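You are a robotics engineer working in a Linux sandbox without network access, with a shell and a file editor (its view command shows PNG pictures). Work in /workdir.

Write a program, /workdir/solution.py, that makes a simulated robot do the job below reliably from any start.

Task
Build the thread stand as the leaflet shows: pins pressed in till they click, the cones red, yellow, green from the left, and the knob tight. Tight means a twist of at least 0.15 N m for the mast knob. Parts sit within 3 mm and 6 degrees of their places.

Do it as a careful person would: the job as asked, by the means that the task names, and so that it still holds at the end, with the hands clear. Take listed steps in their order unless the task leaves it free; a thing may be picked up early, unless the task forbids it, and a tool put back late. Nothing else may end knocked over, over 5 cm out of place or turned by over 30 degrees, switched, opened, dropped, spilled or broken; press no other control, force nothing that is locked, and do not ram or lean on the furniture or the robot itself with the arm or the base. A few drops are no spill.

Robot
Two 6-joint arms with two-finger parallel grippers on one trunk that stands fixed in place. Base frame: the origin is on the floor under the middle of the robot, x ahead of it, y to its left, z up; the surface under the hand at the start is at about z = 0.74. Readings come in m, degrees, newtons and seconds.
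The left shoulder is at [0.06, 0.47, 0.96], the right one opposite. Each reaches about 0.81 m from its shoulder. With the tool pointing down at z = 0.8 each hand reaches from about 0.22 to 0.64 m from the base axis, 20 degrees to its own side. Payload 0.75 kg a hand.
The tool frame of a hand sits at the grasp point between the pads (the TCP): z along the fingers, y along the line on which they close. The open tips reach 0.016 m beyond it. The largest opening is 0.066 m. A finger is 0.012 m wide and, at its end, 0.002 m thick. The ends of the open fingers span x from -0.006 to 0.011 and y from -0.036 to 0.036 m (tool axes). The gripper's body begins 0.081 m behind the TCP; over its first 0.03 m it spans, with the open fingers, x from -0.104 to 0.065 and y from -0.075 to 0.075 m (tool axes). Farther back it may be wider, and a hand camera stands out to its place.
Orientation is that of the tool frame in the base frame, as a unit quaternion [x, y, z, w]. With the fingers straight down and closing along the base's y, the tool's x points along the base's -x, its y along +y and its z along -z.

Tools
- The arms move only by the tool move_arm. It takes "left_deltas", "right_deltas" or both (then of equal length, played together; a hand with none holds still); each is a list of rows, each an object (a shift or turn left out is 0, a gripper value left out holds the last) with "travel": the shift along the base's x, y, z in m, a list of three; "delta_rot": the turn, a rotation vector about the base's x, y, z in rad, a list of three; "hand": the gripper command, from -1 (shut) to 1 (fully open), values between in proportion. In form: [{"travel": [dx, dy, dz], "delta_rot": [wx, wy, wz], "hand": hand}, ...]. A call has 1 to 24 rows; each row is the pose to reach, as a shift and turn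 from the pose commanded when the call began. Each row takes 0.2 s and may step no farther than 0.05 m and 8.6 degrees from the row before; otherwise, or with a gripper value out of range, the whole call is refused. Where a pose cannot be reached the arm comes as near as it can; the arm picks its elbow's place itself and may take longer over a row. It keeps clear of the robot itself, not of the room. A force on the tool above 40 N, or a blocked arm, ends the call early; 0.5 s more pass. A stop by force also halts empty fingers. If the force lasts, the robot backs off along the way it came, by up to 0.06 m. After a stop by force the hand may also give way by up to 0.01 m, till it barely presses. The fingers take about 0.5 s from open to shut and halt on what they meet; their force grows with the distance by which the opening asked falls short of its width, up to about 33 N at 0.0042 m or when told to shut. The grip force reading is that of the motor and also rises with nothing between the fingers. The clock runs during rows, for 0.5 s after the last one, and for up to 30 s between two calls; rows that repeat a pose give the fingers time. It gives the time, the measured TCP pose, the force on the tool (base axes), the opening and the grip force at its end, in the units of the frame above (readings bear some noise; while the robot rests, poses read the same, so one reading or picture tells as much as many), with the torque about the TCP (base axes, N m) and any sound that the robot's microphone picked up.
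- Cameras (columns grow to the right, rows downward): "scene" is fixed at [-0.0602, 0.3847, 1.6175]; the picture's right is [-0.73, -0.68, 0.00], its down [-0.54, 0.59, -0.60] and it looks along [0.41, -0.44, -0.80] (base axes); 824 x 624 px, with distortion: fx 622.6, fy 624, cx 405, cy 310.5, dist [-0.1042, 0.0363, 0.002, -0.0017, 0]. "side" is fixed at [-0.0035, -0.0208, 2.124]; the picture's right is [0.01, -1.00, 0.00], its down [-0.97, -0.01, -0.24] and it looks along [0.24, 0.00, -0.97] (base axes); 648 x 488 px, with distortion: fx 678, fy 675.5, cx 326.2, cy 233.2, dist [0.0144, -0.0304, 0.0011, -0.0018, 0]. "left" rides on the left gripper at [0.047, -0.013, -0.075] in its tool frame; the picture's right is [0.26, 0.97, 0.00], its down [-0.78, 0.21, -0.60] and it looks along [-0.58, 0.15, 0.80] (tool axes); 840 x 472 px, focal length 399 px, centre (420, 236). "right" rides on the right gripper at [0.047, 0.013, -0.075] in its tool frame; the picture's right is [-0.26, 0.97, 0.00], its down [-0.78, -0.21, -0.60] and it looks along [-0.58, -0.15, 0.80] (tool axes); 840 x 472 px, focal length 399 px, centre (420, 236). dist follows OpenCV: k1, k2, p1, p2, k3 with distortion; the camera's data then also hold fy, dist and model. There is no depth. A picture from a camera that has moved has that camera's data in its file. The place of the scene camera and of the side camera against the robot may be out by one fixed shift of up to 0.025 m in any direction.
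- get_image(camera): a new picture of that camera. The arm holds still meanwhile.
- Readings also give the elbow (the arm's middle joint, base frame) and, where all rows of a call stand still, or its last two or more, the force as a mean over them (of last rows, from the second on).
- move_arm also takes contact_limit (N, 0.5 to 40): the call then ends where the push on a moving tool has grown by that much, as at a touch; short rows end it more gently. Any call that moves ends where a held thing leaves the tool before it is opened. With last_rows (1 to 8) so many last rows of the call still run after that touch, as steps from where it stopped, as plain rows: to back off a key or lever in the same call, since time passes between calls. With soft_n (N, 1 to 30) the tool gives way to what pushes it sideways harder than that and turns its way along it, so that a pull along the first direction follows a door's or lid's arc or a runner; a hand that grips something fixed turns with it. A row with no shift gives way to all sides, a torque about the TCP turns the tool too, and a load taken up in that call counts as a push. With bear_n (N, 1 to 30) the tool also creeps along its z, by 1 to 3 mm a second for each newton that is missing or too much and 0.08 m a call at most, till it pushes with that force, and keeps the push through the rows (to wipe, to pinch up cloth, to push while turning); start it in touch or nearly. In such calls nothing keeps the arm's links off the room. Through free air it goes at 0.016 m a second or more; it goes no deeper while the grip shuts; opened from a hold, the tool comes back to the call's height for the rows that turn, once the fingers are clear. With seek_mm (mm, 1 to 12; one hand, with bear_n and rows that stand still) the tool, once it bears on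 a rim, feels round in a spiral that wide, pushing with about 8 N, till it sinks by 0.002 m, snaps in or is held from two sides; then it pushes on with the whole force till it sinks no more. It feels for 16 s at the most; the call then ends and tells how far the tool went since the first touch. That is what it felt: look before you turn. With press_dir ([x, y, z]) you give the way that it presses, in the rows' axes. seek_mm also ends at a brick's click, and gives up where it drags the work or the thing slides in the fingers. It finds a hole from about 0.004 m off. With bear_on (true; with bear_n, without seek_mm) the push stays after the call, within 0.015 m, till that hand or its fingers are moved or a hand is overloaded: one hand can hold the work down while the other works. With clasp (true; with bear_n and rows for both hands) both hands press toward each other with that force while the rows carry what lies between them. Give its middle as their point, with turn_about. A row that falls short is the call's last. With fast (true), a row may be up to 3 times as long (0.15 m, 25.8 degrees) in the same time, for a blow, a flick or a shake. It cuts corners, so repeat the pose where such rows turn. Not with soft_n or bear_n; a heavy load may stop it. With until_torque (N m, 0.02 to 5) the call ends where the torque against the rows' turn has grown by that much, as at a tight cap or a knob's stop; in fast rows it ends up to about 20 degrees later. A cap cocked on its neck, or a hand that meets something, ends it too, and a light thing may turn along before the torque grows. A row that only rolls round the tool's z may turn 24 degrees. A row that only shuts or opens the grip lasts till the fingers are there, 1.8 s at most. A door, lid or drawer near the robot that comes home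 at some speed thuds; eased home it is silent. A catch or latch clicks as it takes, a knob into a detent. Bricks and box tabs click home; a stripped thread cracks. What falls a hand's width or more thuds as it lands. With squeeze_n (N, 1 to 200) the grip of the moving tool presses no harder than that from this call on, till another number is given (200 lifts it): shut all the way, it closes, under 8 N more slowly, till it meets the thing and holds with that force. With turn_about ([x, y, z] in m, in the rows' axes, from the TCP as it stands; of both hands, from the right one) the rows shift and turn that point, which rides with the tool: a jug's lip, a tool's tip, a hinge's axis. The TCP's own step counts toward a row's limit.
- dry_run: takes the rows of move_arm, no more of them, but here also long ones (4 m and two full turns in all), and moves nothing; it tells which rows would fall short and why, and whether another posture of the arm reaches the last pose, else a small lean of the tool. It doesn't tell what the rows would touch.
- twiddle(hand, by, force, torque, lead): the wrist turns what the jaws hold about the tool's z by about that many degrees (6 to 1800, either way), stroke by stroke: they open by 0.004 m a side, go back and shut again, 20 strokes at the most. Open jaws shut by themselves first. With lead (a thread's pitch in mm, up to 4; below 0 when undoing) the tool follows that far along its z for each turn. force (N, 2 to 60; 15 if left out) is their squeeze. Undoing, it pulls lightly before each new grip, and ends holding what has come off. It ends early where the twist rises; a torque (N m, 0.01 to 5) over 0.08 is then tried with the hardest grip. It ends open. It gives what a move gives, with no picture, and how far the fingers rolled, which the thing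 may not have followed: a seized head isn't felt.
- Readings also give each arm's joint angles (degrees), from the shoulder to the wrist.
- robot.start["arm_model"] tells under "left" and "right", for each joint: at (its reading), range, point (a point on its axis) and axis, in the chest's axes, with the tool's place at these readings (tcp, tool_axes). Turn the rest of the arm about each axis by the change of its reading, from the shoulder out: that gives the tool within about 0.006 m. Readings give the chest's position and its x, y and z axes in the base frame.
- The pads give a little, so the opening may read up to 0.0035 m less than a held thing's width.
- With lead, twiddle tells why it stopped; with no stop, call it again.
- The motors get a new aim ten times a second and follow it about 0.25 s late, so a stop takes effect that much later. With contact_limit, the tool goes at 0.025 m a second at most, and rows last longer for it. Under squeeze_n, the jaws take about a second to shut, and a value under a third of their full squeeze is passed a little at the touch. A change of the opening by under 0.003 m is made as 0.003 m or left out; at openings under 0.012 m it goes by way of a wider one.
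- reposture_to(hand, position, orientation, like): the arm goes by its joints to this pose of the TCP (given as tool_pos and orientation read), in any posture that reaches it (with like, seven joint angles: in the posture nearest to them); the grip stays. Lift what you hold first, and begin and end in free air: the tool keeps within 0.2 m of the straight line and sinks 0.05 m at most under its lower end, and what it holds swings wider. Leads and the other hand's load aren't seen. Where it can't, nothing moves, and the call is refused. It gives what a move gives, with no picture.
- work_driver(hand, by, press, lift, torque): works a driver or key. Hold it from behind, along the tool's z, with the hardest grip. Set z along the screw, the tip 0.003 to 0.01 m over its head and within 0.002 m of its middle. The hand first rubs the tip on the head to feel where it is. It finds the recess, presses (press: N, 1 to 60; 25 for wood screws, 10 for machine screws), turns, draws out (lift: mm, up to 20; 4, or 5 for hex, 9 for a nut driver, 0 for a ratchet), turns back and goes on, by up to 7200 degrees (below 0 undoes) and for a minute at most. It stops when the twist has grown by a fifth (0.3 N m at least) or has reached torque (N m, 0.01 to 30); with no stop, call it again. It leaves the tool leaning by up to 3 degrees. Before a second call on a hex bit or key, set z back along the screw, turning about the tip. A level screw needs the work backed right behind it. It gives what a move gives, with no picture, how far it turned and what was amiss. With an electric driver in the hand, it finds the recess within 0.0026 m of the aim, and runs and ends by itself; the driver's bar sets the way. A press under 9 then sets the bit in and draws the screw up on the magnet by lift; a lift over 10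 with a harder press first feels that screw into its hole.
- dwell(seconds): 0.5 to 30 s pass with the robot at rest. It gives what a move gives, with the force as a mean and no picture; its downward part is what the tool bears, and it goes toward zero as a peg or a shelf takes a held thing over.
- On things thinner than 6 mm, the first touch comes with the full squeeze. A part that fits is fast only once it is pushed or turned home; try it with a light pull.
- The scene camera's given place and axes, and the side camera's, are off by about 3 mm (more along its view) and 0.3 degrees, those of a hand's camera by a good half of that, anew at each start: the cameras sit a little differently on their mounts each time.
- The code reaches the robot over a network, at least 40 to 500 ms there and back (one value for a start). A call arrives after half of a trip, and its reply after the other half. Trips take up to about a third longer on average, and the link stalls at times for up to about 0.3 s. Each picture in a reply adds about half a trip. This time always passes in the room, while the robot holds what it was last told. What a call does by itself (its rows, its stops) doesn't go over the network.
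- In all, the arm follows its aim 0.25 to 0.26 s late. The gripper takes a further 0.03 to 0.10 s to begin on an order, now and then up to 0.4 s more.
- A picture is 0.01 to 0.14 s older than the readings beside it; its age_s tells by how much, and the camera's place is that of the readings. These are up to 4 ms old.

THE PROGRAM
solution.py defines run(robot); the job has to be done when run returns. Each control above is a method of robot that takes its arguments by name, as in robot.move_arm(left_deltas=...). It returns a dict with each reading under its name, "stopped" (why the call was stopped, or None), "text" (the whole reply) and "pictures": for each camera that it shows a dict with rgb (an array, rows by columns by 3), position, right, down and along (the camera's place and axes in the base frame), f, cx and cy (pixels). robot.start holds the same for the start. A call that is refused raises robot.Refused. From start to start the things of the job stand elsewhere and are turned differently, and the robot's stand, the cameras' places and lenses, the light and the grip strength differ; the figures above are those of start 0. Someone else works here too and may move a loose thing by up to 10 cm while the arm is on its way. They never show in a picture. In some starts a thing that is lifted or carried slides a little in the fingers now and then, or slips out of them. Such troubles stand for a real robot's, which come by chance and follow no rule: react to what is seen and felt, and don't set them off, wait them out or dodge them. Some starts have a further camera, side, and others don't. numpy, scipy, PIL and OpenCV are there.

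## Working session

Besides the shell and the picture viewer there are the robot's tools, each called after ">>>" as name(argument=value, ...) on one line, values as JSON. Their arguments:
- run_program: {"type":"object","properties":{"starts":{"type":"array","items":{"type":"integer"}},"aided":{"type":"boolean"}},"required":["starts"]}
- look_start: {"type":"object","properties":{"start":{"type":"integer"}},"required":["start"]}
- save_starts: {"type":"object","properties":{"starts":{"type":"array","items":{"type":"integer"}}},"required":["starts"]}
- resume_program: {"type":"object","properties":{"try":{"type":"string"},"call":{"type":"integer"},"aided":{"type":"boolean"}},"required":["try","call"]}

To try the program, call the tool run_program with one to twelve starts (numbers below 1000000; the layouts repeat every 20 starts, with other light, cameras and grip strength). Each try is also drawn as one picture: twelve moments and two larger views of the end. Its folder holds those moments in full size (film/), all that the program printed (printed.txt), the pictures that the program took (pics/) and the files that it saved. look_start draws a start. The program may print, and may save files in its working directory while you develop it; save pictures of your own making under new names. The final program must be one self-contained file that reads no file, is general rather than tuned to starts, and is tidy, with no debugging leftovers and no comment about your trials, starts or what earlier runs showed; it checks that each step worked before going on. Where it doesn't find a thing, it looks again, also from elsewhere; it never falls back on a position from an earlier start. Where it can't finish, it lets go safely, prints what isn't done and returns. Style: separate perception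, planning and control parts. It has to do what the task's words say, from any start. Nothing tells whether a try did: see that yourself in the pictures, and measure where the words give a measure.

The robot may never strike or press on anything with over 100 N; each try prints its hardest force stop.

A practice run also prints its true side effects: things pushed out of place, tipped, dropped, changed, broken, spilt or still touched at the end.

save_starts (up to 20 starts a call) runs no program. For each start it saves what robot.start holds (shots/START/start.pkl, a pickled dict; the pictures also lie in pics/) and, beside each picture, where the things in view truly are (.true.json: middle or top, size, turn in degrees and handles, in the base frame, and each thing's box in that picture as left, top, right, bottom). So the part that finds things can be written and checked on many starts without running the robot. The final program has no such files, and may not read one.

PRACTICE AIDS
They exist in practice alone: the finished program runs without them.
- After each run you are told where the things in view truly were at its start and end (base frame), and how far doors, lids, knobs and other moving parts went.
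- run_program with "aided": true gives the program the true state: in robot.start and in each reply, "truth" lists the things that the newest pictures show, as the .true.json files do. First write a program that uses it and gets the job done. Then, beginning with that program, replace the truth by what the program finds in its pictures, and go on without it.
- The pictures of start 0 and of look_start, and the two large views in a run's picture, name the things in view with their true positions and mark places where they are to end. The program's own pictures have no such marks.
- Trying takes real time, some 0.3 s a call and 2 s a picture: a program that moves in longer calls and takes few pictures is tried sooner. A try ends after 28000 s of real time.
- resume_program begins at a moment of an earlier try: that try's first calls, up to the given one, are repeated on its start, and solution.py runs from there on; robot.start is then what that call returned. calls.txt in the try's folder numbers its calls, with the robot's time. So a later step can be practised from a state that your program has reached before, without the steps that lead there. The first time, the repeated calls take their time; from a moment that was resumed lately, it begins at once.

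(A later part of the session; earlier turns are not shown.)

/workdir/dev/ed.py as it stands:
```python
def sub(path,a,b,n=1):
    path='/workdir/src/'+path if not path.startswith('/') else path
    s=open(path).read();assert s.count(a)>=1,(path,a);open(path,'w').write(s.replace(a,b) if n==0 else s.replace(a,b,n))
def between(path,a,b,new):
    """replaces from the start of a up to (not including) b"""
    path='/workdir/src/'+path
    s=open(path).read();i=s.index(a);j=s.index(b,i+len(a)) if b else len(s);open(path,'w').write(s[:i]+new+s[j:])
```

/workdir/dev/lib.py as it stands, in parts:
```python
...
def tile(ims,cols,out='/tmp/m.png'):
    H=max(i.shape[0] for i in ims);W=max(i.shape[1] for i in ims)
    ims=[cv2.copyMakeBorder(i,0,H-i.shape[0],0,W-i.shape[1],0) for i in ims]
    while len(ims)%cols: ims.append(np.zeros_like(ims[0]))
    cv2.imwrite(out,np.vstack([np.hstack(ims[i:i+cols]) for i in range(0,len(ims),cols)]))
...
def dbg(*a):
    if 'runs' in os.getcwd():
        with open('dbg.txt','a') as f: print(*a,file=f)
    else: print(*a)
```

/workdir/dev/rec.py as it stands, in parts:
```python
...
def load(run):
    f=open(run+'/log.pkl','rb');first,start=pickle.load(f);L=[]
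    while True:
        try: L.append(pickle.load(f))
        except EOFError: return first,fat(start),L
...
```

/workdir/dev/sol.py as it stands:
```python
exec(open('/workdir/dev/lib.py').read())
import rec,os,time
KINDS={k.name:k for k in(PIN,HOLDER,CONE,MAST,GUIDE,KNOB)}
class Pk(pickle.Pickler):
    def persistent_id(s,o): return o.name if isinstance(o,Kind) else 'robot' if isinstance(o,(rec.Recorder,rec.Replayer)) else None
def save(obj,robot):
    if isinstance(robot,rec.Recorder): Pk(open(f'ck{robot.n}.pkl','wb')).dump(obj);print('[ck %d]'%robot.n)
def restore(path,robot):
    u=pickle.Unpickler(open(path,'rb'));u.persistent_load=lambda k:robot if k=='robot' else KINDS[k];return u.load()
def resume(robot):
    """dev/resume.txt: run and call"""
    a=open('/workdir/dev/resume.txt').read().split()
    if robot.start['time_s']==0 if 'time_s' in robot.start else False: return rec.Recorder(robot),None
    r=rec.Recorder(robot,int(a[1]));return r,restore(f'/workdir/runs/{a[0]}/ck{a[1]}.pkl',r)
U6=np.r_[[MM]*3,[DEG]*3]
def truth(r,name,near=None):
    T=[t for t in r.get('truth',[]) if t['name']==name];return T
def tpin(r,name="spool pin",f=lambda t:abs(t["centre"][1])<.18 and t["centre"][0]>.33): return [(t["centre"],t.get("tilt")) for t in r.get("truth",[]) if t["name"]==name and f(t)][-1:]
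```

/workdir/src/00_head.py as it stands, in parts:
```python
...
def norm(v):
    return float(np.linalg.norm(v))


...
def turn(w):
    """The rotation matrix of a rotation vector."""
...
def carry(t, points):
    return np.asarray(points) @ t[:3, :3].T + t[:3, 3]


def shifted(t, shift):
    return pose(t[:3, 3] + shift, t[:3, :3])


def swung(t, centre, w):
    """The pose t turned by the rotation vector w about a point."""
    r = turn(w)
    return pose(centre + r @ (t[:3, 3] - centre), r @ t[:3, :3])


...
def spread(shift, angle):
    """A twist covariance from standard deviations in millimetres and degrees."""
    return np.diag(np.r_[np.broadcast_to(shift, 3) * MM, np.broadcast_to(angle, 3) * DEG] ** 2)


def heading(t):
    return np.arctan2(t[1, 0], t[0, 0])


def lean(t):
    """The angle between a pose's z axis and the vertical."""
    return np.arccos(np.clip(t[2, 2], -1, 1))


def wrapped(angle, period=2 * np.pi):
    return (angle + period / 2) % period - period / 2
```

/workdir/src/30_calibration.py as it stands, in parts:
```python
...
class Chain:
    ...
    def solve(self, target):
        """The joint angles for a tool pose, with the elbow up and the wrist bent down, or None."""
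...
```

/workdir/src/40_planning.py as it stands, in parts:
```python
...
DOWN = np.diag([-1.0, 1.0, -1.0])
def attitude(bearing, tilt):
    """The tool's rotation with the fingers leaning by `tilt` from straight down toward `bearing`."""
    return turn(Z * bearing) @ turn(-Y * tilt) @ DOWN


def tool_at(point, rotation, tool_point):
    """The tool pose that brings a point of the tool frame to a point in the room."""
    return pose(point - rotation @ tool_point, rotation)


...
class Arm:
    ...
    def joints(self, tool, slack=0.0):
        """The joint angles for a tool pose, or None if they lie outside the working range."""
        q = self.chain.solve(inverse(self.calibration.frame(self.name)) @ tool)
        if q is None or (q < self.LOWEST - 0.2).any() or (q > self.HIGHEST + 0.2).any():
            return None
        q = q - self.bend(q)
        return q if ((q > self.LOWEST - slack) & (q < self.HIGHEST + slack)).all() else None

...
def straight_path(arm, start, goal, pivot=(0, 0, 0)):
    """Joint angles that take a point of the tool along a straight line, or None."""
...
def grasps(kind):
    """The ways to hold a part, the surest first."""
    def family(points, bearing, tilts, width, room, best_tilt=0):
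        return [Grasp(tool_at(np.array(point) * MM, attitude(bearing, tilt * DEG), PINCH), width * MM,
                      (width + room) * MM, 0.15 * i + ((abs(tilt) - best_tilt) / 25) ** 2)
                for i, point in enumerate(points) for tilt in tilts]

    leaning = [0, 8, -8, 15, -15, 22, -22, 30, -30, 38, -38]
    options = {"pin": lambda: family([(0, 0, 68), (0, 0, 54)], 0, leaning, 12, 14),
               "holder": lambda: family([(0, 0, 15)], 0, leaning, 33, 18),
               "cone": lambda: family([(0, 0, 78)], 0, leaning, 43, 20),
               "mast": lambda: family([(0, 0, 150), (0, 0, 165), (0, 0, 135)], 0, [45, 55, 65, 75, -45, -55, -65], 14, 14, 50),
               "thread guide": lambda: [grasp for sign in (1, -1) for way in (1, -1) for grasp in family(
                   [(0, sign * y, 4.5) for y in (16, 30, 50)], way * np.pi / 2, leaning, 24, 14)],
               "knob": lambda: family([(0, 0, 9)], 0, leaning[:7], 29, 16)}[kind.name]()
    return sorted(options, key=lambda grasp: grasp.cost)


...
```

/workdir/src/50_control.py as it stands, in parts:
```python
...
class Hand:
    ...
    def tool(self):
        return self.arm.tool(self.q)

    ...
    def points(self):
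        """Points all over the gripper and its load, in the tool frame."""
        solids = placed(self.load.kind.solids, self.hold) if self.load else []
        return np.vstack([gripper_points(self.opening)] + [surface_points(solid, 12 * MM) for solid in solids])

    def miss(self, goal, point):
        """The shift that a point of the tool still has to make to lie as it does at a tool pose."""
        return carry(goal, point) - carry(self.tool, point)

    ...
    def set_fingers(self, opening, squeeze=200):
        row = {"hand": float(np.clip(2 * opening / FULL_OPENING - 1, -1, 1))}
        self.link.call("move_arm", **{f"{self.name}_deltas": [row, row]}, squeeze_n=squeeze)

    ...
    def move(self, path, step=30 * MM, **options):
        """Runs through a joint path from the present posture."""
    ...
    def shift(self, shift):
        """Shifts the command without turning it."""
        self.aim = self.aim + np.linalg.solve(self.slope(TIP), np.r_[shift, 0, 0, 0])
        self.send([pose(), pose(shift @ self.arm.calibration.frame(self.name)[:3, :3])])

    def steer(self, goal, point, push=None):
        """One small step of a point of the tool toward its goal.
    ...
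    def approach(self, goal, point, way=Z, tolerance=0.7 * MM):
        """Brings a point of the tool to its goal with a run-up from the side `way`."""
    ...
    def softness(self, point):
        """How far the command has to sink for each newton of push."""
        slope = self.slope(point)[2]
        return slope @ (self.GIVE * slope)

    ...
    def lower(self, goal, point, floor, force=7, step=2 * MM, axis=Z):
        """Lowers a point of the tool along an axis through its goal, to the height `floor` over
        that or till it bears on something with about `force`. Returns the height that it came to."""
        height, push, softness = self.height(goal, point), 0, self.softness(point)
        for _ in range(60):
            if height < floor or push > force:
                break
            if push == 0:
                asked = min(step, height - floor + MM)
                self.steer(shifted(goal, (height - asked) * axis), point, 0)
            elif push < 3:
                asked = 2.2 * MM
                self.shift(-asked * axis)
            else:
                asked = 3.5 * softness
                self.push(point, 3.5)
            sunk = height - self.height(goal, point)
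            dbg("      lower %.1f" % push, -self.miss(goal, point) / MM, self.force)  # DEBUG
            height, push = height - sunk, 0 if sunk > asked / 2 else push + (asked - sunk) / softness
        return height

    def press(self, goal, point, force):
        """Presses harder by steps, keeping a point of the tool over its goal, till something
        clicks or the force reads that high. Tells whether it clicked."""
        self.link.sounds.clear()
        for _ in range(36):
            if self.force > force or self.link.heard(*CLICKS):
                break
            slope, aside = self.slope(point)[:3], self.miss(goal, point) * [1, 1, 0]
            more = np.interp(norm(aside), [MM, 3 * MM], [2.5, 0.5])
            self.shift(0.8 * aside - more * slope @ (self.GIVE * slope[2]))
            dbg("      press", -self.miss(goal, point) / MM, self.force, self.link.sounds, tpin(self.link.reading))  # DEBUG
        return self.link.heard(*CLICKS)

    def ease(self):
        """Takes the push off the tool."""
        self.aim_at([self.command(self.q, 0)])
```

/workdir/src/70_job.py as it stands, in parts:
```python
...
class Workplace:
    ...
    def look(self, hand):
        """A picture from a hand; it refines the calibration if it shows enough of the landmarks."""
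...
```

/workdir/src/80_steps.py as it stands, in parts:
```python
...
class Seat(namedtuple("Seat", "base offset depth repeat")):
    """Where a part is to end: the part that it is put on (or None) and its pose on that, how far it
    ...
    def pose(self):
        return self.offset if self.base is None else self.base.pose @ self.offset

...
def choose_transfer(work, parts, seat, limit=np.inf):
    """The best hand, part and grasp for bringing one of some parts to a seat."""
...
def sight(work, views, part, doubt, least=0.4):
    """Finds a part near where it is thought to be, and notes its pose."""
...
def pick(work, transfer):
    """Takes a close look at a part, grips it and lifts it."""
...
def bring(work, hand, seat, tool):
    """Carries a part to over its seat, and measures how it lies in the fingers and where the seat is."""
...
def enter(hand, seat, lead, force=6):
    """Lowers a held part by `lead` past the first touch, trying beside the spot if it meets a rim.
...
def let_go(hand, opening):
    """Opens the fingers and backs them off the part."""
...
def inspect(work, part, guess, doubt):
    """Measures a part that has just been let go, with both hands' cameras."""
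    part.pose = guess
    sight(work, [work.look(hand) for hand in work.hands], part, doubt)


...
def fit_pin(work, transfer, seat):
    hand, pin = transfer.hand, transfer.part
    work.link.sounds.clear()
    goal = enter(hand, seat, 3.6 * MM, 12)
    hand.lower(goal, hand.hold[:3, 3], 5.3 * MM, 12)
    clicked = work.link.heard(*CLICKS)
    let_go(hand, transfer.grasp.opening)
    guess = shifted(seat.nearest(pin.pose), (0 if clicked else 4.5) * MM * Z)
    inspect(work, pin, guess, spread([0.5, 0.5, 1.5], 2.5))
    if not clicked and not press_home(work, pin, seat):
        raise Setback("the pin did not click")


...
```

View /tmp/m.jpg

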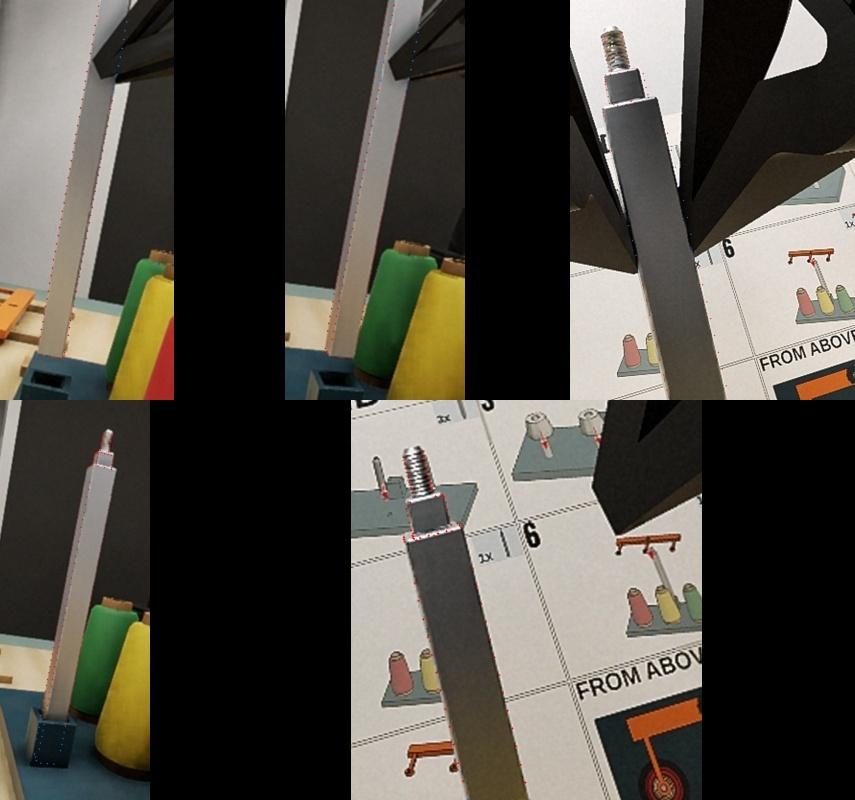

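```bash
cd /workdir; python - <<'E'
import sys;sys.path.insert(0,'/workdir/dev')
from ed import *
between('50_control.py','        height, push, softness = self.height','    def press(','''        height, push, softness, free = self.height(goal, point), 0, self.softness(point), min(self.force, 3)
        for _ in range(60):
            borne, aside = self.force - free, norm(self.miss(shifted(goal, height * axis), point))
            if height < floor or (push > 0 and borne > force) or push > 1.6 * force:
                break
            if push == 0 or (push < 2 and borne < 2.5 and aside > 0.7 * MM):
                asked = min(step, height - floor + MM)
                self.steer(shifted(goal, (height - asked) * axis), point, 0)
            elif push < 3 and borne < 6:
                asked = 2.2 * MM
                self.shift(-asked * axis)
            else:
                asked = force / 4 * softness
                self.push(point, force / 4)
            sunk = height - self.height(goal, point)
            dbg("      lower %.1f" % push, -self.miss(goal, point) / MM, self.force, tload(self))  # DEBUG
            height, push = height - sunk, 0 if sunk > asked / 2 else push + (asked - sunk) / softness
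        return height

''')
sub('80_steps.py',"enter(hand, seat, 3.6 * MM, 12)","enter(hand, seat, 3.6 * MM, 13)")
E
cat >> dev/lib.py <<'E'
TRUE_NAMES={'pin':'spool pin','holder':'cone holder','cone':'serger cone','mast':'square mast','thread guide':'thread guide','knob':'mast knob'}
def tload(h,kind=None):
    kind=kind or (h.load and h.load.kind)
    r=h.link.reading;T=[t for t in r.get('truth',[]) if kind and t['name']==TRUE_NAMES[kind.name]]
    if not T: return ''
    t=min(T,key=lambda t:norm(np.array(t['centre'])-r[h.name+'_tool_pos']));return (t['centre'],t.get('tilt'),t.get('yaw'))
E
cat > dev/exp.py <<'E'
import sys;sys.path.insert(0,'/workdir/dev')
from sol import *
def run(robot):
    robot,(w,done)=resume(robot)
    def free(kind,colour=None): return [p for p in w.parts if p.kind is kind and not p.is_fitted and colour in (None,p.colour)]
    mast=done[9];a=heading(mast.pose);mast.pose=mast.pose@pose(rotation=turn(Z*(wrapped(a,np.pi/2)-a)))
    seat=Seat(mast,pose(MAST_SHOULDER*Z),MAST_LENGTH-MAST_SHOULDER,2*np.pi)
    tr=choose_transfer(w,free(GUIDE),seat);hand=tr.hand
    print(tr.part.name,tr.hand.name,round(tr.cost,2),round(tr.grasp.cost,2),tr.hand.arm.joints(tr.pick)/DEG,tr.hand.arm.joints(tr.place)/DEG,tr.grasp.tool[:3,2:].T);dbg(tr.part.name)
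    pick(w,tr);bring(w,tr.hand,seat,tr.place);save((w,done,tr),robot)
    goal=enter(hand,seat,9*MM,4)
    print(hand.lower(goal,hand.hold[:3,3],-3*MM,4,axis=seat.axis));save((w,done,tr),robot)
    sight(w,[w.look(h) for h in w.hands],tr.part,spread(2,2));print(gap(tr.part.pose,seat.pose)/U6,tload(hand,MAST))
E
echo "029_start0 760" > dev/resume.txt
```

```text
(no output)
```

>>> resume_program(try="029_start0", call=760, aided=true)

```text
start 0: the program ran to its end; ended at 1219 s after 52 calls; force stops 0; side effects: cs guide is still touched; picture: runs/030_start0/film.png
truly, at the start (base frame, m): cone holder middle [0.345, -0.22, 0.764], turned -90.0 degrees; serger cone middle [0.412, 0.172, 0.801], turned -51.0 degrees; cone holder middle [0.383, -0.287, 0.764], turned 86.0 degrees; serger cone middle [0.518, 0.277, 0.801], turned 43.0 degrees; cone holder middle [0.345, -0.36, 0.764], turned -90.0 degrees; serger cone middle [0.29, 0.2, 0.801], turned -90.0 degrees; square mast middle [0.43, -0.288, 0.766], turned 2.0 degrees; thread guide middle [0.509, -0.285, 0.763], turned 90.0 degrees; spool pin middle [0.27, -0.22, 0.795], turned -90.0 degrees; spool pin middle [0.27, -0.28, 0.795], turned -90.0 degrees; spool pin middle [0.27, -0.34, 0.795], turned -90.0 degrees; mast knob middle [0.262, 0.267, 0.757], turned 21.0 degrees; stand base middle [0.372, -0.02, 0.772], turned -90.0 degrees; cone stand board middle [0.38, -0.02, 0.751], turned -90.0 degrees; thread stand leaflet middle [0.625, -0.02, 0.883], turned -90.0 degrees
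truly, at the end (base frame, m): serger cone middle [0.353, 0.064, 0.817], turned -67.0 degrees; serger cone middle [0.353, -0.02, 0.817], turned -2.0 degrees; serger cone middle [0.351, -0.105, 0.817], turned -44.0 degrees; square mast middle [0.415, -0.019, 0.868], turned -1.0 degrees; thread guide middle [0.387, -0.017, 0.955], turned -92.0 degrees; spool pin middle [0.352, -0.019, 0.798], turned -76.0 degrees; mast knob middle [0.262, 0.267, 0.757], turned 21.0 degrees; stand base middle [0.372, -0.02, 0.772], turned -90.0 degrees; cone stand board middle [0.38, -0.02, 0.751], turned -90.0 degrees; thread stand leaflet middle [0.625, -0.02, 0.883], turned -90.0 degrees
thread guide right 0.65 0.4 [ 30.58  44.17  77.95  -4.17  65.01 -52.76] [ 44.5   33.07  59.76   8.33  83.77 139.56] [[-0.    0.14 -0.99]
 [ 0.   -0.06  0.02]]
[ck 782]
0.0010048744909411378
[ck 810]
[ 1.04  2.14  1.18  1.85 -1.06  0.36] ([0.415, -0.019, 0.868], 0, -1.0)
```

```bash
cd /workdir; cut -c1-150 runs/030_start0/dbg.txt; python - <<'E'
import cv2,sys;sys.path.insert(0,'/workdir/dev')
from sol import *
tile([cv2.imread(f'runs/030_start0/s00{i}.jpg') for i in (2,3,4)],1,'/tmp/m.jpg')
E
```

```text
thread guide
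   sight thread guide 0.7 52 [-0.27  0.41 -0.13 -0.06 -0.03  0.09] [0] s001
   width 0.0228 hold err [-0.7   0.08 -0.21  0.11 -0.13 -0.36]
   sight thread guide 0.75 358 [-0.16 -0.13  0.48 -0.12 -0.54 -0.11] [0, 0, 1] s002
   sight mast 0.78 177 [ 0.6   0.19  0.44  0.15 -0.28 -0.26] [0, 0, 1] s003
    peck [0. 0. 0.] [ 0.55 -0.15 25.39] 3.0
      lower 0.0 [ 0.48  0.26 25.44] 3.8 ([0.387, -0.018, 0.979], 0, -93.0)
      lower 0.9 [ 0.36  0.25 23.7 ] 3.2 ([0.386, -0.017, 0.978], 0, -93.0)
      lower 0.0 [-0.67 -0.22 20.66] 2.9 ([0.385, -0.018, 0.975], 0, -93.0)
      lower 0.0 [-1.23 -0.52 18.82] 3.0 ([0.385, -0.018, 0.973], 1, -93.0)
      lower 0.0 [-0.76  0.22 16.72] 1.1 ([0.385, -0.018, 0.971], 0, -93.0)
      lower 0.0 [-0.62  0.15 15.06] 3.2 ([0.385, -0.018, 0.969], 0, -93.0)
      lower 0.0 [-0.74  0.1  13.44] 3.0 ([0.385, -0.018, 0.967], 0, -93.0)
      lower 0.0 [-0.5   0.25 13.51] 2.0 ([0.386, -0.018, 0.967], 0, -93.0)
      lower 0.9 [-0.38  0.34 11.25] 3.0 ([0.386, -0.018, 0.965], 0, -93.0)
      lower 0.0 [ 0.78 -0.39  9.21] 2.0 ([0.387, -0.018, 0.963], 0, -93.0)
      lower 0.0 [0.83 0.08 8.89] 3.2 ([0.387, -0.018, 0.962], 1, -93.0)
      lower 0.7 [ 0.27 -0.2   7.37] 3.0 ([0.386, -0.018, 0.961], 0, -93.0)
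      lower 0.0 [0.17 0.09 6.91] 3.2 ([0.386, -0.018, 0.96], 1, -93.0)
      lower 0.7 [0.12 0.34 5.94] 2.0 ([0.386, -0.018, 0.96], 1, -93.0)
      lower 1.2 [-0.24 -0.15  1.64] 2.7 ([0.386, -0.018, 0.955], 1, -93.0)
      lower 0.0 [-0.03  1.41  0.94] 5.2 ([0.386, -0.017, 0.955], 1, -93.0)
      lower 0.6 [0.32 0.8  0.97] 6.6 ([0.386, -0.017, 0.955], 1, -92.0)
      lower 1.5 [0.54 1.23 1.  ] 8.2 ([0.387, -0.017, 0.955], 1, -92.0)
   sight thread guide 0.77 187 [ 0.49  0.9   0.19  0.47 -0.32 -0.41] [1, 1] s004
```

View /tmp/m.jpg

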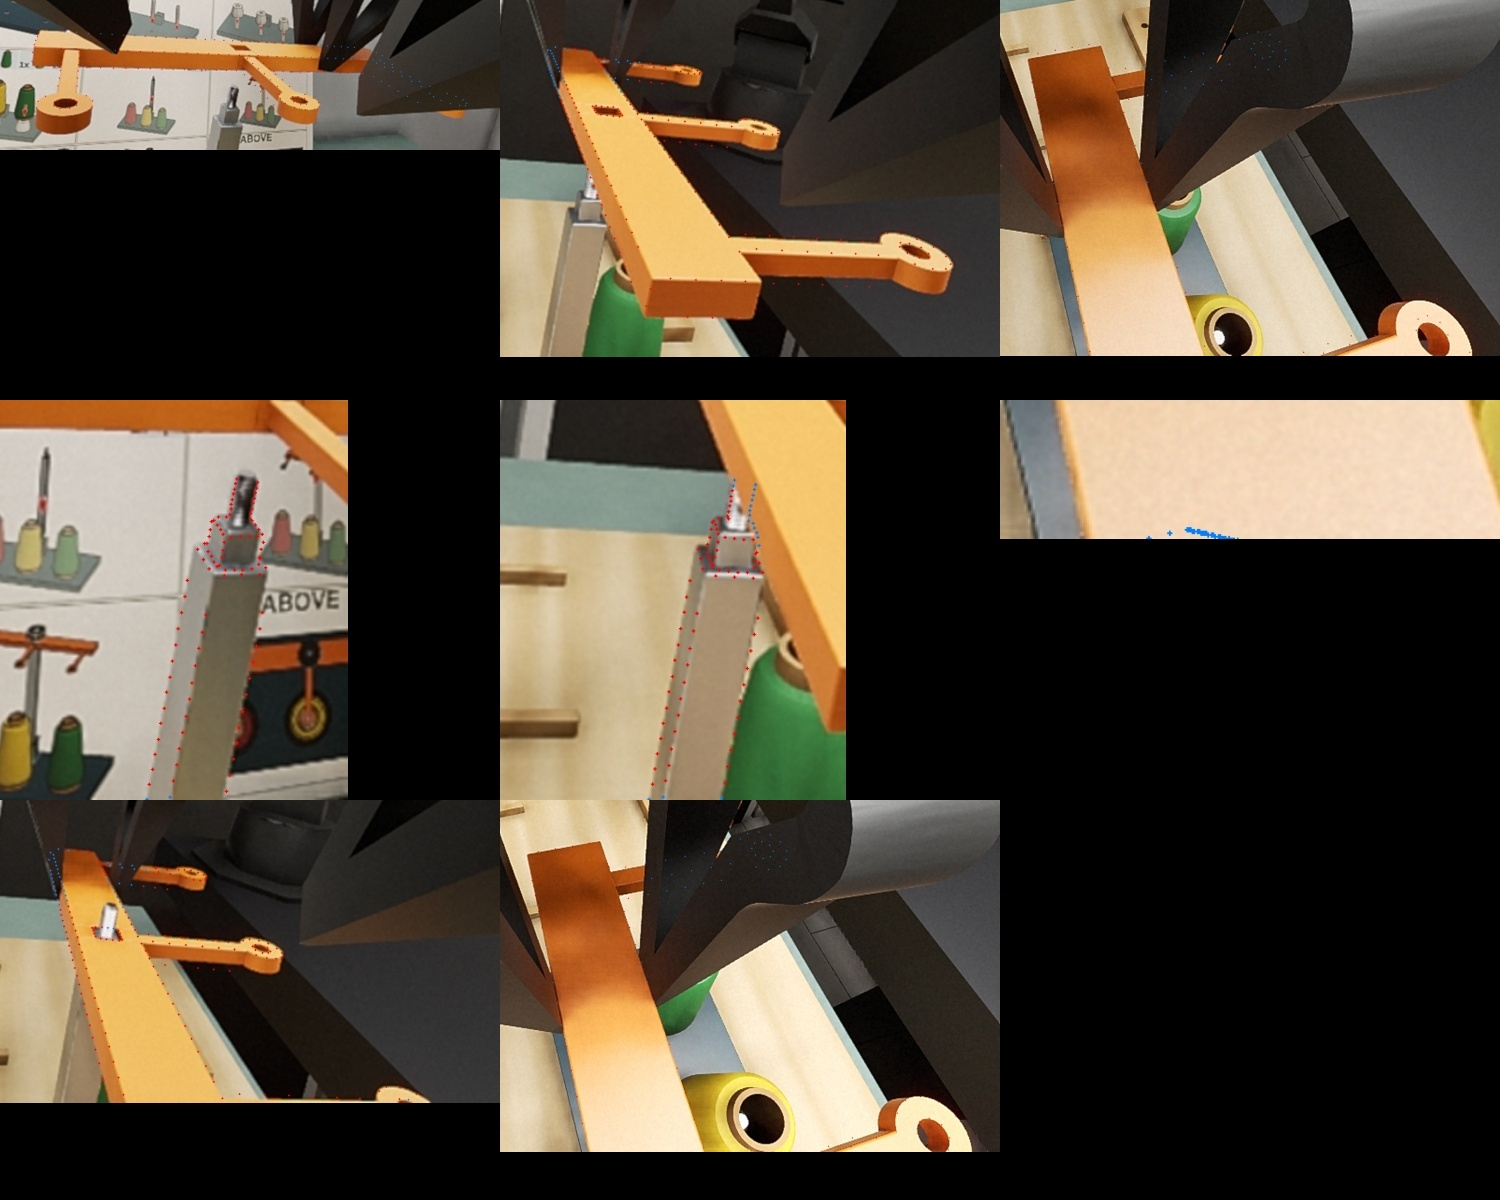

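```bash
cd /workdir; python - <<'E'
import sys;sys.path.insert(0,'/workdir/dev')
from sol import *
w,done,tr=restore('runs/030_start0/ck810.pkl',None)
for h in w.hands:
  ch=h.chain
  for x in (.372,.422):
    for y in (-.02,.03,.08):
        p=np.array([x+.043,y,.749+.0156+.193+.009+.012]);b=np.arctan2(*(p-ch.points[1])[1::-1]);o=[]
        for tilt in (0,4,8,12,16,20):
            q=ch.solve(tool_at(p,attitude(b,tilt*DEG),PINCH));o.append('-' if q is None else '%d/%d/%d'%tuple(q[[1,2,4]]/DEG))
        print(h.name,x,y,o)
print(np.array(w.link.reading.get('text','')[-300:]))
s=pickle.load(open('shots/0/start.pkl','rb'));print(s['arm_model']['left']['range'])
E
```

```text
left 0.372 -0.02 ['-', '-', '-', '-', '45/34/84', '39/45/74']
left 0.372 0.03 ['-', '48/26/100', '41/40/90', '36/49/81', '32/57/74', '28/64/67']
left 0.372 0.08 ['38/45/96', '33/53/88', '29/60/81', '26/66/75', '23/72/68', '20/77/62']
left 0.422 -0.02 ['-', '-', '-', '-', '-', '-']
left 0.422 0.03 ['-', '-', '-', '50/24/93', '42/39/82', '37/49/73']
left 0.422 0.08 ['-', '46/30/99', '40/42/89', '35/51/81', '31/58/73', '27/65/66']
right 0.372 -0.02 ['-', '-', '44/34/92', '38/45/83', '34/54/75', '30/61/68']
right 0.372 0.03 ['-', '-', '-', '-', '49/25/88', '42/40/77']
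right 0.372 0.08 ['-', '-', '-', '-', '-', '-']
right 0.422 -0.02 ['-', '-', '-', '-', '45/34/84', '39/45/75']
right 0.422 0.03 ['-', '-', '-', '-', '-', '-']
right 0.422 0.08 ['-', '-', '-', '-', '-', '-']
28
right_gripper_force: 33.1
right_joint angles: [44.2, 32.0, 0.0, 61.9, 9.3, 81.0, 138.7]
right_elbow: [0.21, -0.324, 1.1829]
right joints allow a turn about the tool's z of: [30.0, -310.0]
chest position: [-0.0, 0.0001, 0.9601]
chest axes: [[1.0, 0.0, 0.0001], [0.0, 1.0, 0.0], [-0.0001, 0.0, 1.0]]
[[-175.0, 175.0], [-104.0, 70.0], [0.0, 0.0], [2.0, 178.0], [-175.0, 175.0], [-105.0, 126.0], [-175.0, 175.0]]
```

```bash
cd /workdir; python - <<'E'
import sys;sys.path.insert(0,'/workdir/dev')
from ed import *
sub('40_planning.py','''[(0, 0, 9)], 0, leaning[:7], 29, 16)''','''[(0, 0, 9)], 0, leaning, 29, 16)''')
E
cat > dev/exp.py <<'E'
import sys;sys.path.insert(0,'/workdir/dev')
from sol import *
def run(robot):
    robot,(w,done,tr)=resume(robot)
    def free(kind,colour=None): return [p for p in w.parts if p.kind is kind and not p.is_fitted and colour in (None,p.colour)]
    mast=done[9];let_go(tr.hand,tr.grasp.opening);inspect(w,tr.part,tr.part.pose,spread(1,2));done.append(tr.part);tr.part.is_fitted=True
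    print(tload(tr.hand,GUIDE),tload(tr.hand,MAST));save((w,done),robot)
    seat=Seat(mast,pose((MAST_SHOULDER+GUIDE_HEIGHT)*Z),MAST_LENGTH-MAST_SHOULDER-GUIDE_HEIGHT,0)
    import sol;g0=sol.grasps;sol.grasps=lambda k:[g for g in g0(k) if lean(g.tool@pose(rotation=DOWN))>25*DEG]
    tr=choose_transfer(w,free(KNOB),seat);hand=tr.hand
    print(tr.part.name,tr.hand.name,round(tr.cost,2),round(tr.grasp.cost,2),tr.hand.arm.joints(tr.pick)/DEG,tr.hand.arm.joints(tr.place)/DEG,tr.grasp.tool[:3,2:].T);dbg(tr.part.name)
    c=seat.pose[:3,3];print([a for a in range(-90,91,10) if hand.arm.joints(swung(tr.place,c,Z*a*DEG)) is not None])
    pick(w,tr);bring(w,tr.hand,seat,swung(tr.place,c,Z*30*DEG));save((w,done,tr,seat),robot)
    point=hand.hold[:3,3];goal=seat.tool(hand)
    hand.approach(shifted(goal,(seat.depth+3*MM)*Z),point)
    print(hand.lower(goal,point,-3*MM,4,axis=seat.axis));save((w,done,tr,seat),robot)
    print([t for t in w.link.reading['truth'] if t['name']=='mast knob'])
    sight(w,[w.look(h) for h in w.hands],tr.part,spread(2,2));print(gap(tr.part.pose,seat.pose)/U6,tload(hand,MAST))
E
echo "030_start0 810" > dev/resume.txt
```

```text
(no output)
```

>>> resume_program(try="030_start0", call=810, aided=true)

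```text
start 0: the program ran to its end; ended at 1288 s after 45 calls; force stops 0; side effects: cs knob is still touched; picture: runs/031_start0/film.png
truly, at the start (base frame, m): cone holder middle [0.345, -0.22, 0.764], turned -90.0 degrees; serger cone middle [0.412, 0.172, 0.801], turned -51.0 degrees; cone holder middle [0.383, -0.287, 0.764], turned 86.0 degrees; serger cone middle [0.518, 0.277, 0.801], turned 43.0 degrees; cone holder middle [0.345, -0.36, 0.764], turned -90.0 degrees; serger cone middle [0.29, 0.2, 0.801], turned -90.0 degrees; square mast middle [0.43, -0.288, 0.766], turned 2.0 degrees; thread guide middle [0.509, -0.285, 0.763], turned 90.0 degrees; spool pin middle [0.27, -0.22, 0.795], turned -90.0 degrees; spool pin middle [0.27, -0.28, 0.795], turned -90.0 degrees; spool pin middle [0.27, -0.34, 0.795], turned -90.0 degrees; mast knob middle [0.262, 0.267, 0.757], turned 21.0 degrees; stand base middle [0.372, -0.02, 0.772], turned -90.0 degrees; cone stand board middle [0.38, -0.02, 0.751], turned -90.0 degrees; thread stand leaflet middle [0.625, -0.02, 0.883], turned -90.0 degrees
truly, at the end (base frame, m): serger cone middle [0.353, 0.064, 0.817], turned -67.0 degrees; serger cone middle [0.353, -0.02, 0.817], turned -2.0 degrees; serger cone middle [0.351, -0.105, 0.817], turned -44.0 degrees; square mast middle [0.416, -0.019, 0.868], turned -2.0 degrees; thread guide middle [0.388, -0.017, 0.955], turned -92.0 degrees; mast knob middle [0.417, -0.018, 0.973], turned 154.0 degrees; stand base middle [0.372, -0.02, 0.772], turned -90.0 degrees; cone stand board middle [0.38, -0.02, 0.751], turned -90.0 degrees; thread stand leaflet middle [0.625, -0.02, 0.883], turned -90.0 degrees
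([0.386, -0.018, 0.954], 0, -93.0) ([0.415, -0.02, 0.868], 0, -1.0)
[ck 816]
knob left 2.29 1.44 [  30.47   27.69  120.65   25.46   55.97 -154.15] [ 52.5   30.37  66.48   6.58  52.89 -13.62] [[ 0.5   0.   -0.87]
 [-0.    0.    0.02]]
[-50, -40, -30, -20, -10, 0, 10, 20, 30, 40, 50, 60]
[ck 837]
0.006775056222660031
[ck 853]
[{'name': 'mast knob', 'centre': [0.417, -0.018, 0.973], 'size': [0.03, 0.03, 0.016], 'yaw': 154.0, 'tilt': 1, 'foot_top_z': [0.965, 0.981]}]
[  0.78   1.47   6.45   0.59   0.86 135.  ] ([0.416, -0.019, 0.868], 1, -2.0)
```

```bash
cd /workdir; cat > dev/exp.py <<'E'
import sys;sys.path.insert(0,'/workdir/dev')
from sol import *
def run(robot):
    robot,(w,done,tr,seat)=resume(robot)
    hand=tr.hand;pt=carry(hand.hold,9*MM*Z);c=seat.pose[:3,3];start=hand.tool;hand.ease()
    def log(s): 
        r=w.link.reading;dbg(s,r['left_wrist_torque'],r['left_wrist_force'],r['left_width'],(carry(hand.tool,pt)-c)/MM,tload(hand,KNOB),tload(hand,GUIDE)[1:],tload(hand,MAST)[1:],r.get('heard'),r['stopped'])
    for i in range(34):
        try:
            hand.move(straight_path(hand.arm,hand.tool,swung(start,c,-Z*(65 if i==0 else 80)*DEG),pt),35*MM,until_torque=0.25)
        except Stopped as s: log('STOP');print(w.link.reading['text'][-400:]);save((w,done,tr,seat),robot);break
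        log('turn')
        hand.set_fingers(40*MM)
        if i==0: start=swung(start,c,Z*15*DEG)
        start=shifted(start,-0.15*MM*Z)
        hand.move(straight_path(hand.arm,hand.tool,start,pt),40*MM)
        hand.set_fingers(0);log('back')
E
echo "031_start0 853" > dev/resume.txt
```

```text
(no output)
```

>>> resume_program(try="031_start0", call=853, aided=true)

```text
start 0: the program ran to its end; ended at 1588 s after 110 calls; force stops 0; side effects: cs knob is still touched; picture: runs/032_start0/film.png
truly, at the start (base frame, m): cone holder middle [0.345, -0.22, 0.764], turned -90.0 degrees; serger cone middle [0.412, 0.172, 0.801], turned -51.0 degrees; cone holder middle [0.383, -0.287, 0.764], turned 86.0 degrees; serger cone middle [0.518, 0.277, 0.801], turned 43.0 degrees; cone holder middle [0.345, -0.36, 0.764], turned -90.0 degrees; serger cone middle [0.29, 0.2, 0.801], turned -90.0 degrees; square mast middle [0.43, -0.288, 0.766], turned 2.0 degrees; thread guide middle [0.509, -0.285, 0.763], turned 90.0 degrees; spool pin middle [0.27, -0.22, 0.795], turned -90.0 degrees; spool pin middle [0.27, -0.28, 0.795], turned -90.0 degrees; spool pin middle [0.27, -0.34, 0.795], turned -90.0 degrees; mast knob middle [0.262, 0.267, 0.757], turned 21.0 degrees; stand base middle [0.372, -0.02, 0.772], turned -90.0 degrees; cone stand board middle [0.38, -0.02, 0.751], turned -90.0 degrees; thread stand leaflet middle [0.625, -0.02, 0.883], turned -90.0 degrees
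truly, at the end (base frame, m): serger cone middle [0.353, 0.065, 0.817], turned -67.0 degrees; serger cone middle [0.353, -0.02, 0.817], turned -2.0 degrees; serger cone middle [0.351, -0.105, 0.817], turned -44.0 degrees; square mast middle [0.416, -0.019, 0.868], turned -3.0 degrees; thread guide middle [0.389, -0.016, 0.955], turned -93.0 degrees; mast knob middle [0.418, -0.017, 0.967], turned 125.0 degrees; stand base middle [0.372, -0.02, 0.772], turned -90.0 degrees; cone stand board middle [0.38, -0.02, 0.751], turned -90.0 degrees; thread stand leaflet middle [0.625, -0.02, 0.883], turned -90.0 degrees
er_force: 0.0
right_joint angles: [18.9, 26.2, 0.0, 66.0, 48.3, 91.7, -90.2]
right_elbow: [0.2361, -0.4101, 1.2029]
left joints allow a turn about the tool's z of: [140.0, -210.0]
chest position: [-0.0, 0.0001, 0.9601]
chest axes: [[1.0, 0.0, 0.0001], [0.0, 1.0, 0.0], [-0.0001, 0.0, 1.0]]
stopped in row 11 (left hand): the torque grew by the amount asked; the commanded pose is now the measured one
[ck 963]
```

```bash
cd /workdir; (head -10 runs/032_start0/dbg.txt; tail -9 runs/032_start0/dbg.txt) | cut -c1-190; grep -c turn runs/032_start0/dbg.txt; ls runs/032_start0 | head -20; grep -o "'centre[^}]*mast knob" runs/032_start0/*.txt | head -2
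```

```text
turn [-0.13, -0.34, 0.18] [-10.4, 9.8, -2.7] 0.0286 [ 0.3  -0.76 15.66] ([0.417, -0.019, 0.973], 1, 89.0) (1, -93.0) (1, -3.0) None None
back [-0.32, -0.09, -0.08] [-6.1, 11.4, 0.0] 0.0276 [ 2.04  1.65 14.35] ([0.416, -0.017, 0.973], 1, 90.0) (1, -92.0) (1, -2.0) None None
turn [-0.19, -0.36, 0.15] [-11.0, 9.5, -0.4] 0.0269 [ 0.67  0.15 14.34] ([0.418, -0.016, 0.973], 1, 12.0) (1, -90.0) (1, -1.0) None None
back [-0.23, -0.12, -0.14] [-6.6, 11.9, 0.1] 0.0276 [ 0.48  0.91 16.37] ([0.416, -0.018, 0.973], 0, 13.0) (0, -91.0) (0, 0.0) None None
turn [-0.11, -0.34, 0.16] [-9.9, 9.6, 0.2] 0.0276 [ 0.78 -0.03 16.48] ([0.417, -0.017, 0.972], 1, -69.0) (1, -93.0) (1, -2.0) None None
back [-0.36, -0.11, -0.1] [-2.8, 5.3, 0.0] 0.0288 [ 1.49 -0.35 14.56] ([0.416, -0.019, 0.972], 0, -69.0) (0, -93.0) (0, -2.0) None None
turn [-0.35, -0.13, 0.14] [-10.4, 10.3, -3.0] 0.0288 [-0.57 -1.29 14.65] ([0.416, -0.018, 0.972], 1, -150.0) (1, -93.0) (1, -3.0) None None
back [-0.1, -0.27, -0.11] [-6.4, 9.8, -0.6] 0.0288 [ 0.97  2.39 16.7 ] ([0.416, -0.017, 0.972], 1, -149.0) (1, -91.0) (1, -2.0) None None
turn [-0.31, -0.27, 0.14] [-10.4, 10.4, -0.8] 0.0288 [ 2.01 -1.92 16.43] ([0.419, -0.02, 0.972], 1, 131.0) (1, -90.0) (1, -2.0) None None
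back [-0.33, -0.06, -0.12] [-5.6, 12.1, -0.3] 0.0278 [-0.35  2.58 14.13] ([0.416, -0.017, 0.972], 1, 132.0) (1, -91.0) (1, -1.0) None None
turn [-0.3, -0.45, 0.2] [-11.1, 10.5, -5.1] 0.0269 [ 1.24 -0.54 10.31] ([0.418, -0.017, 0.968], 1, 59.0) (1, -92.0) (1, -2.0) None None
back [-0.18, -0.06, -0.06] [-5.8, 12.0, 0.5] 0.0281 [-0.03  1.37 15.39] ([0.416, -0.018, 0.968], 0, 60.0) (1, -92.0) (0, -1.0) None None
turn [-0.05, -0.15, 0.15] [-10.7, 10.2, -0.2] 0.0278 [-0.38 -2.82 15.24] ([0.416, -0.021, 0.967], 1, -21.0) (1, -93.0) (1, -2.0) None None
back [0.01, 0.16, 0.0] [-3.7, 6.9, 1.3] 0.0288 [2.25 3.68 8.71] ([0.416, -0.015, 0.968], 1, -19.0) (2, -91.0) (1, -1.0) None None
turn [-0.06, -0.29, 0.12] [-10.7, 10.3, -2.7] 0.0288 [ 2.02 -0.15  8.53] ([0.419, -0.017, 0.967], 2, -99.0) (2, -92.0) (2, -1.0) None None
back [-0.22, -0.08, -0.07] [-6.7, 11.2, -0.2] 0.0286 [-0.24  0.97 14.48] ([0.416, -0.019, 0.967], 0, -99.0) (0, -91.0) (0, -1.0) None None
turn [-0.16, -0.22, 0.12] [-10.9, 8.9, 1.2] 0.0286 [-1.13 -2.16 14.24] ([0.416, -0.021, 0.967], 0, -179.0) (0, -93.0) (0, -3.0) None None
back [-0.22, -0.03, -0.06] [-6.4, 12.0, 0.5] 0.0269 [ 3.08  1.64 10.97] ([0.416, -0.017, 0.967], 1, -177.0) (1, -91.0) (1, -1.0) None None
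STOP [0.36, 0.22, 0.03] [6.0, -6.6, 4.3] 0.0269 [ 2.42 -1.88 11.45] ([0.418, -0.017, 0.967], 1, 125.0) (1, -93.0) (1, -3.0) None stopped in row 11 (left hand): the torque grew by the amount 
27
calls.txt
ck963.pkl
dbg.txt
film
film.png
log.pkl
printed.txt
solution.py
```

```bash
cd /workdir; cat > dev/exp.py <<'E'
import sys;sys.path.insert(0,'/workdir/dev')
from sol import *
def run(robot):
    robot,(w,done,tr,seat)=resume(robot)
    hand=tr.hand;pt=carry(hand.hold,9*MM*Z);c=seat.pose[:3,3]
    def log(s): 
        r=w.link.reading;print(s,r['left_wrist_torque'],round(heading(hand.tool@pose(rotation=DOWN))/DEG,1),tload(hand,KNOB)[2],tload(hand,MAST)[2],r.get('heard') or '',r['stopped'] or '')
    hand.set_fingers(40*MM);log('open');t=swung(hand.tool,c,Z*35*DEG);t=shifted(t,c+8*MM*Z-carry(t,pt))
    hand.move(straight_path(hand.arm,hand.tool,t,pt),40*MM);hand.approach(t,pt);hand.set_fingers(0);log('grip')
    for a in (6,12,18,24,30,26,22,18,14,10,6,2,-2,-6,-10,-14,-18,-24,-30,-38,-46,-54):
        hand.move(straight_path(hand.arm,hand.tool,swung(t,c,Z*a*DEG),pt),20*MM);log(a)
    hand.set_fingers(40*MM);log('open')
E
echo "032_start0 963" > dev/resume.txt
```

```text
(no output)
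```

>>> resume_program(try="032_start0", call=963, aided=true)

```text
start 0: the program ran to its end; ended at 1638 s after 31 calls; force stops 0; side effects: none; picture: runs/033_start0/film.png
truly, at the start (base frame, m): cone holder middle [0.345, -0.22, 0.764], turned -90.0 degrees; serger cone middle [0.412, 0.172, 0.801], turned -51.0 degrees; cone holder middle [0.383, -0.287, 0.764], turned 86.0 degrees; serger cone middle [0.518, 0.277, 0.801], turned 43.0 degrees; cone holder middle [0.345, -0.36, 0.764], turned -90.0 degrees; serger cone middle [0.29, 0.2, 0.801], turned -90.0 degrees; square mast middle [0.43, -0.288, 0.766], turned 2.0 degrees; thread guide middle [0.509, -0.285, 0.763], turned 90.0 degrees; spool pin middle [0.27, -0.22, 0.795], turned -90.0 degrees; spool pin middle [0.27, -0.28, 0.795], turned -90.0 degrees; spool pin middle [0.27, -0.34, 0.795], turned -90.0 degrees; mast knob middle [0.262, 0.267, 0.757], turned 21.0 degrees; stand base middle [0.372, -0.02, 0.772], turned -90.0 degrees; cone stand board middle [0.38, -0.02, 0.751], turned -90.0 degrees; thread stand leaflet middle [0.625, -0.02, 0.883], turned -90.0 degrees
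truly, at the end (base frame, m): serger cone middle [0.354, 0.065, 0.817], turned -67.0 degrees; serger cone middle [0.353, -0.02, 0.817], turned -2.0 degrees; serger cone middle [0.351, -0.105, 0.817], turned -44.0 degrees; square mast middle [0.415, -0.02, 0.868], turned -3.0 degrees; thread guide middle [0.386, -0.018, 0.954], turned -93.0 degrees; mast knob middle [0.415, -0.02, 0.967], turned 97.0 degrees; stand base middle [0.372, -0.02, 0.772], turned -90.0 degrees; cone stand board middle [0.38, -0.02, 0.751], turned -90.0 degrees; thread stand leaflet middle [0.625, -0.02, 0.883], turned -90.0 degrees
open [-0.18, -0.07, 0.05] -76.1 127.0 -1.0  
grip [0.17, 0.25, 0.05] -41.4 128.0 0.0  
6 [-0.31, -0.08, -0.3] -36.3 132.0 4.0  
12 [-0.1, -0.11, -0.13] -29.3 132.0 3.0  
18 [-0.3, -0.13, -0.46] -24.7 133.0 4.0  
24 [-0.01, -0.31, -0.48] -18.1 139.0 4.0  
30 [0.21, -0.15, -0.41] -11.4 145.0 4.0  
26 [0.24, -0.06, -0.14] -12.4 143.0 2.0  
22 [0.53, -0.13, 0.28] -17.1 139.0 -3.0  
18 [0.66, -0.05, 0.4] -22.8 134.0 -4.0  
14 [0.59, -0.23, 0.47] -26.5 130.0 -4.0  
10 [0.6, -0.11, 0.51] -30.5 126.0 -4.0  
6 [0.54, 0.06, 0.54] -34.4 123.0 -4.0  
2 [-0.03, -0.42, 0.53] -38.9 118.0 -5.0  
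-2 [0.51, 0.03, 0.66] -42.5 115.0 -5.0  
-6 [0.32, 0.06, 0.65] -46.2 111.0 -5.0  
-10 [-0.15, -0.18, 0.72] -50.6 107.0 -5.0  
-14 [0.24, 0.01, 0.81] -54.9 104.0 -5.0  
-18 [0.19, 0.14, 0.75] -58.8 100.0 -5.0  
-24 [0.13, -0.02, 0.69] -66.2 96.0 -5.0  
-30 [-0.06, -0.17, 0.66] -72.1 95.0 -5.0  
-38 [-0.08, -0.31, 0.58] -80.0 95.0 -4.0  
-46 [-0.1, -0.32, 0.47] -88.0 95.0 -4.0  
-54 [-0.07, -0.28, 0.27] -96.1 96.0 -4.0  
open [-0.02, 0.05, -0.01] -96.0 97.0 -3.0
```

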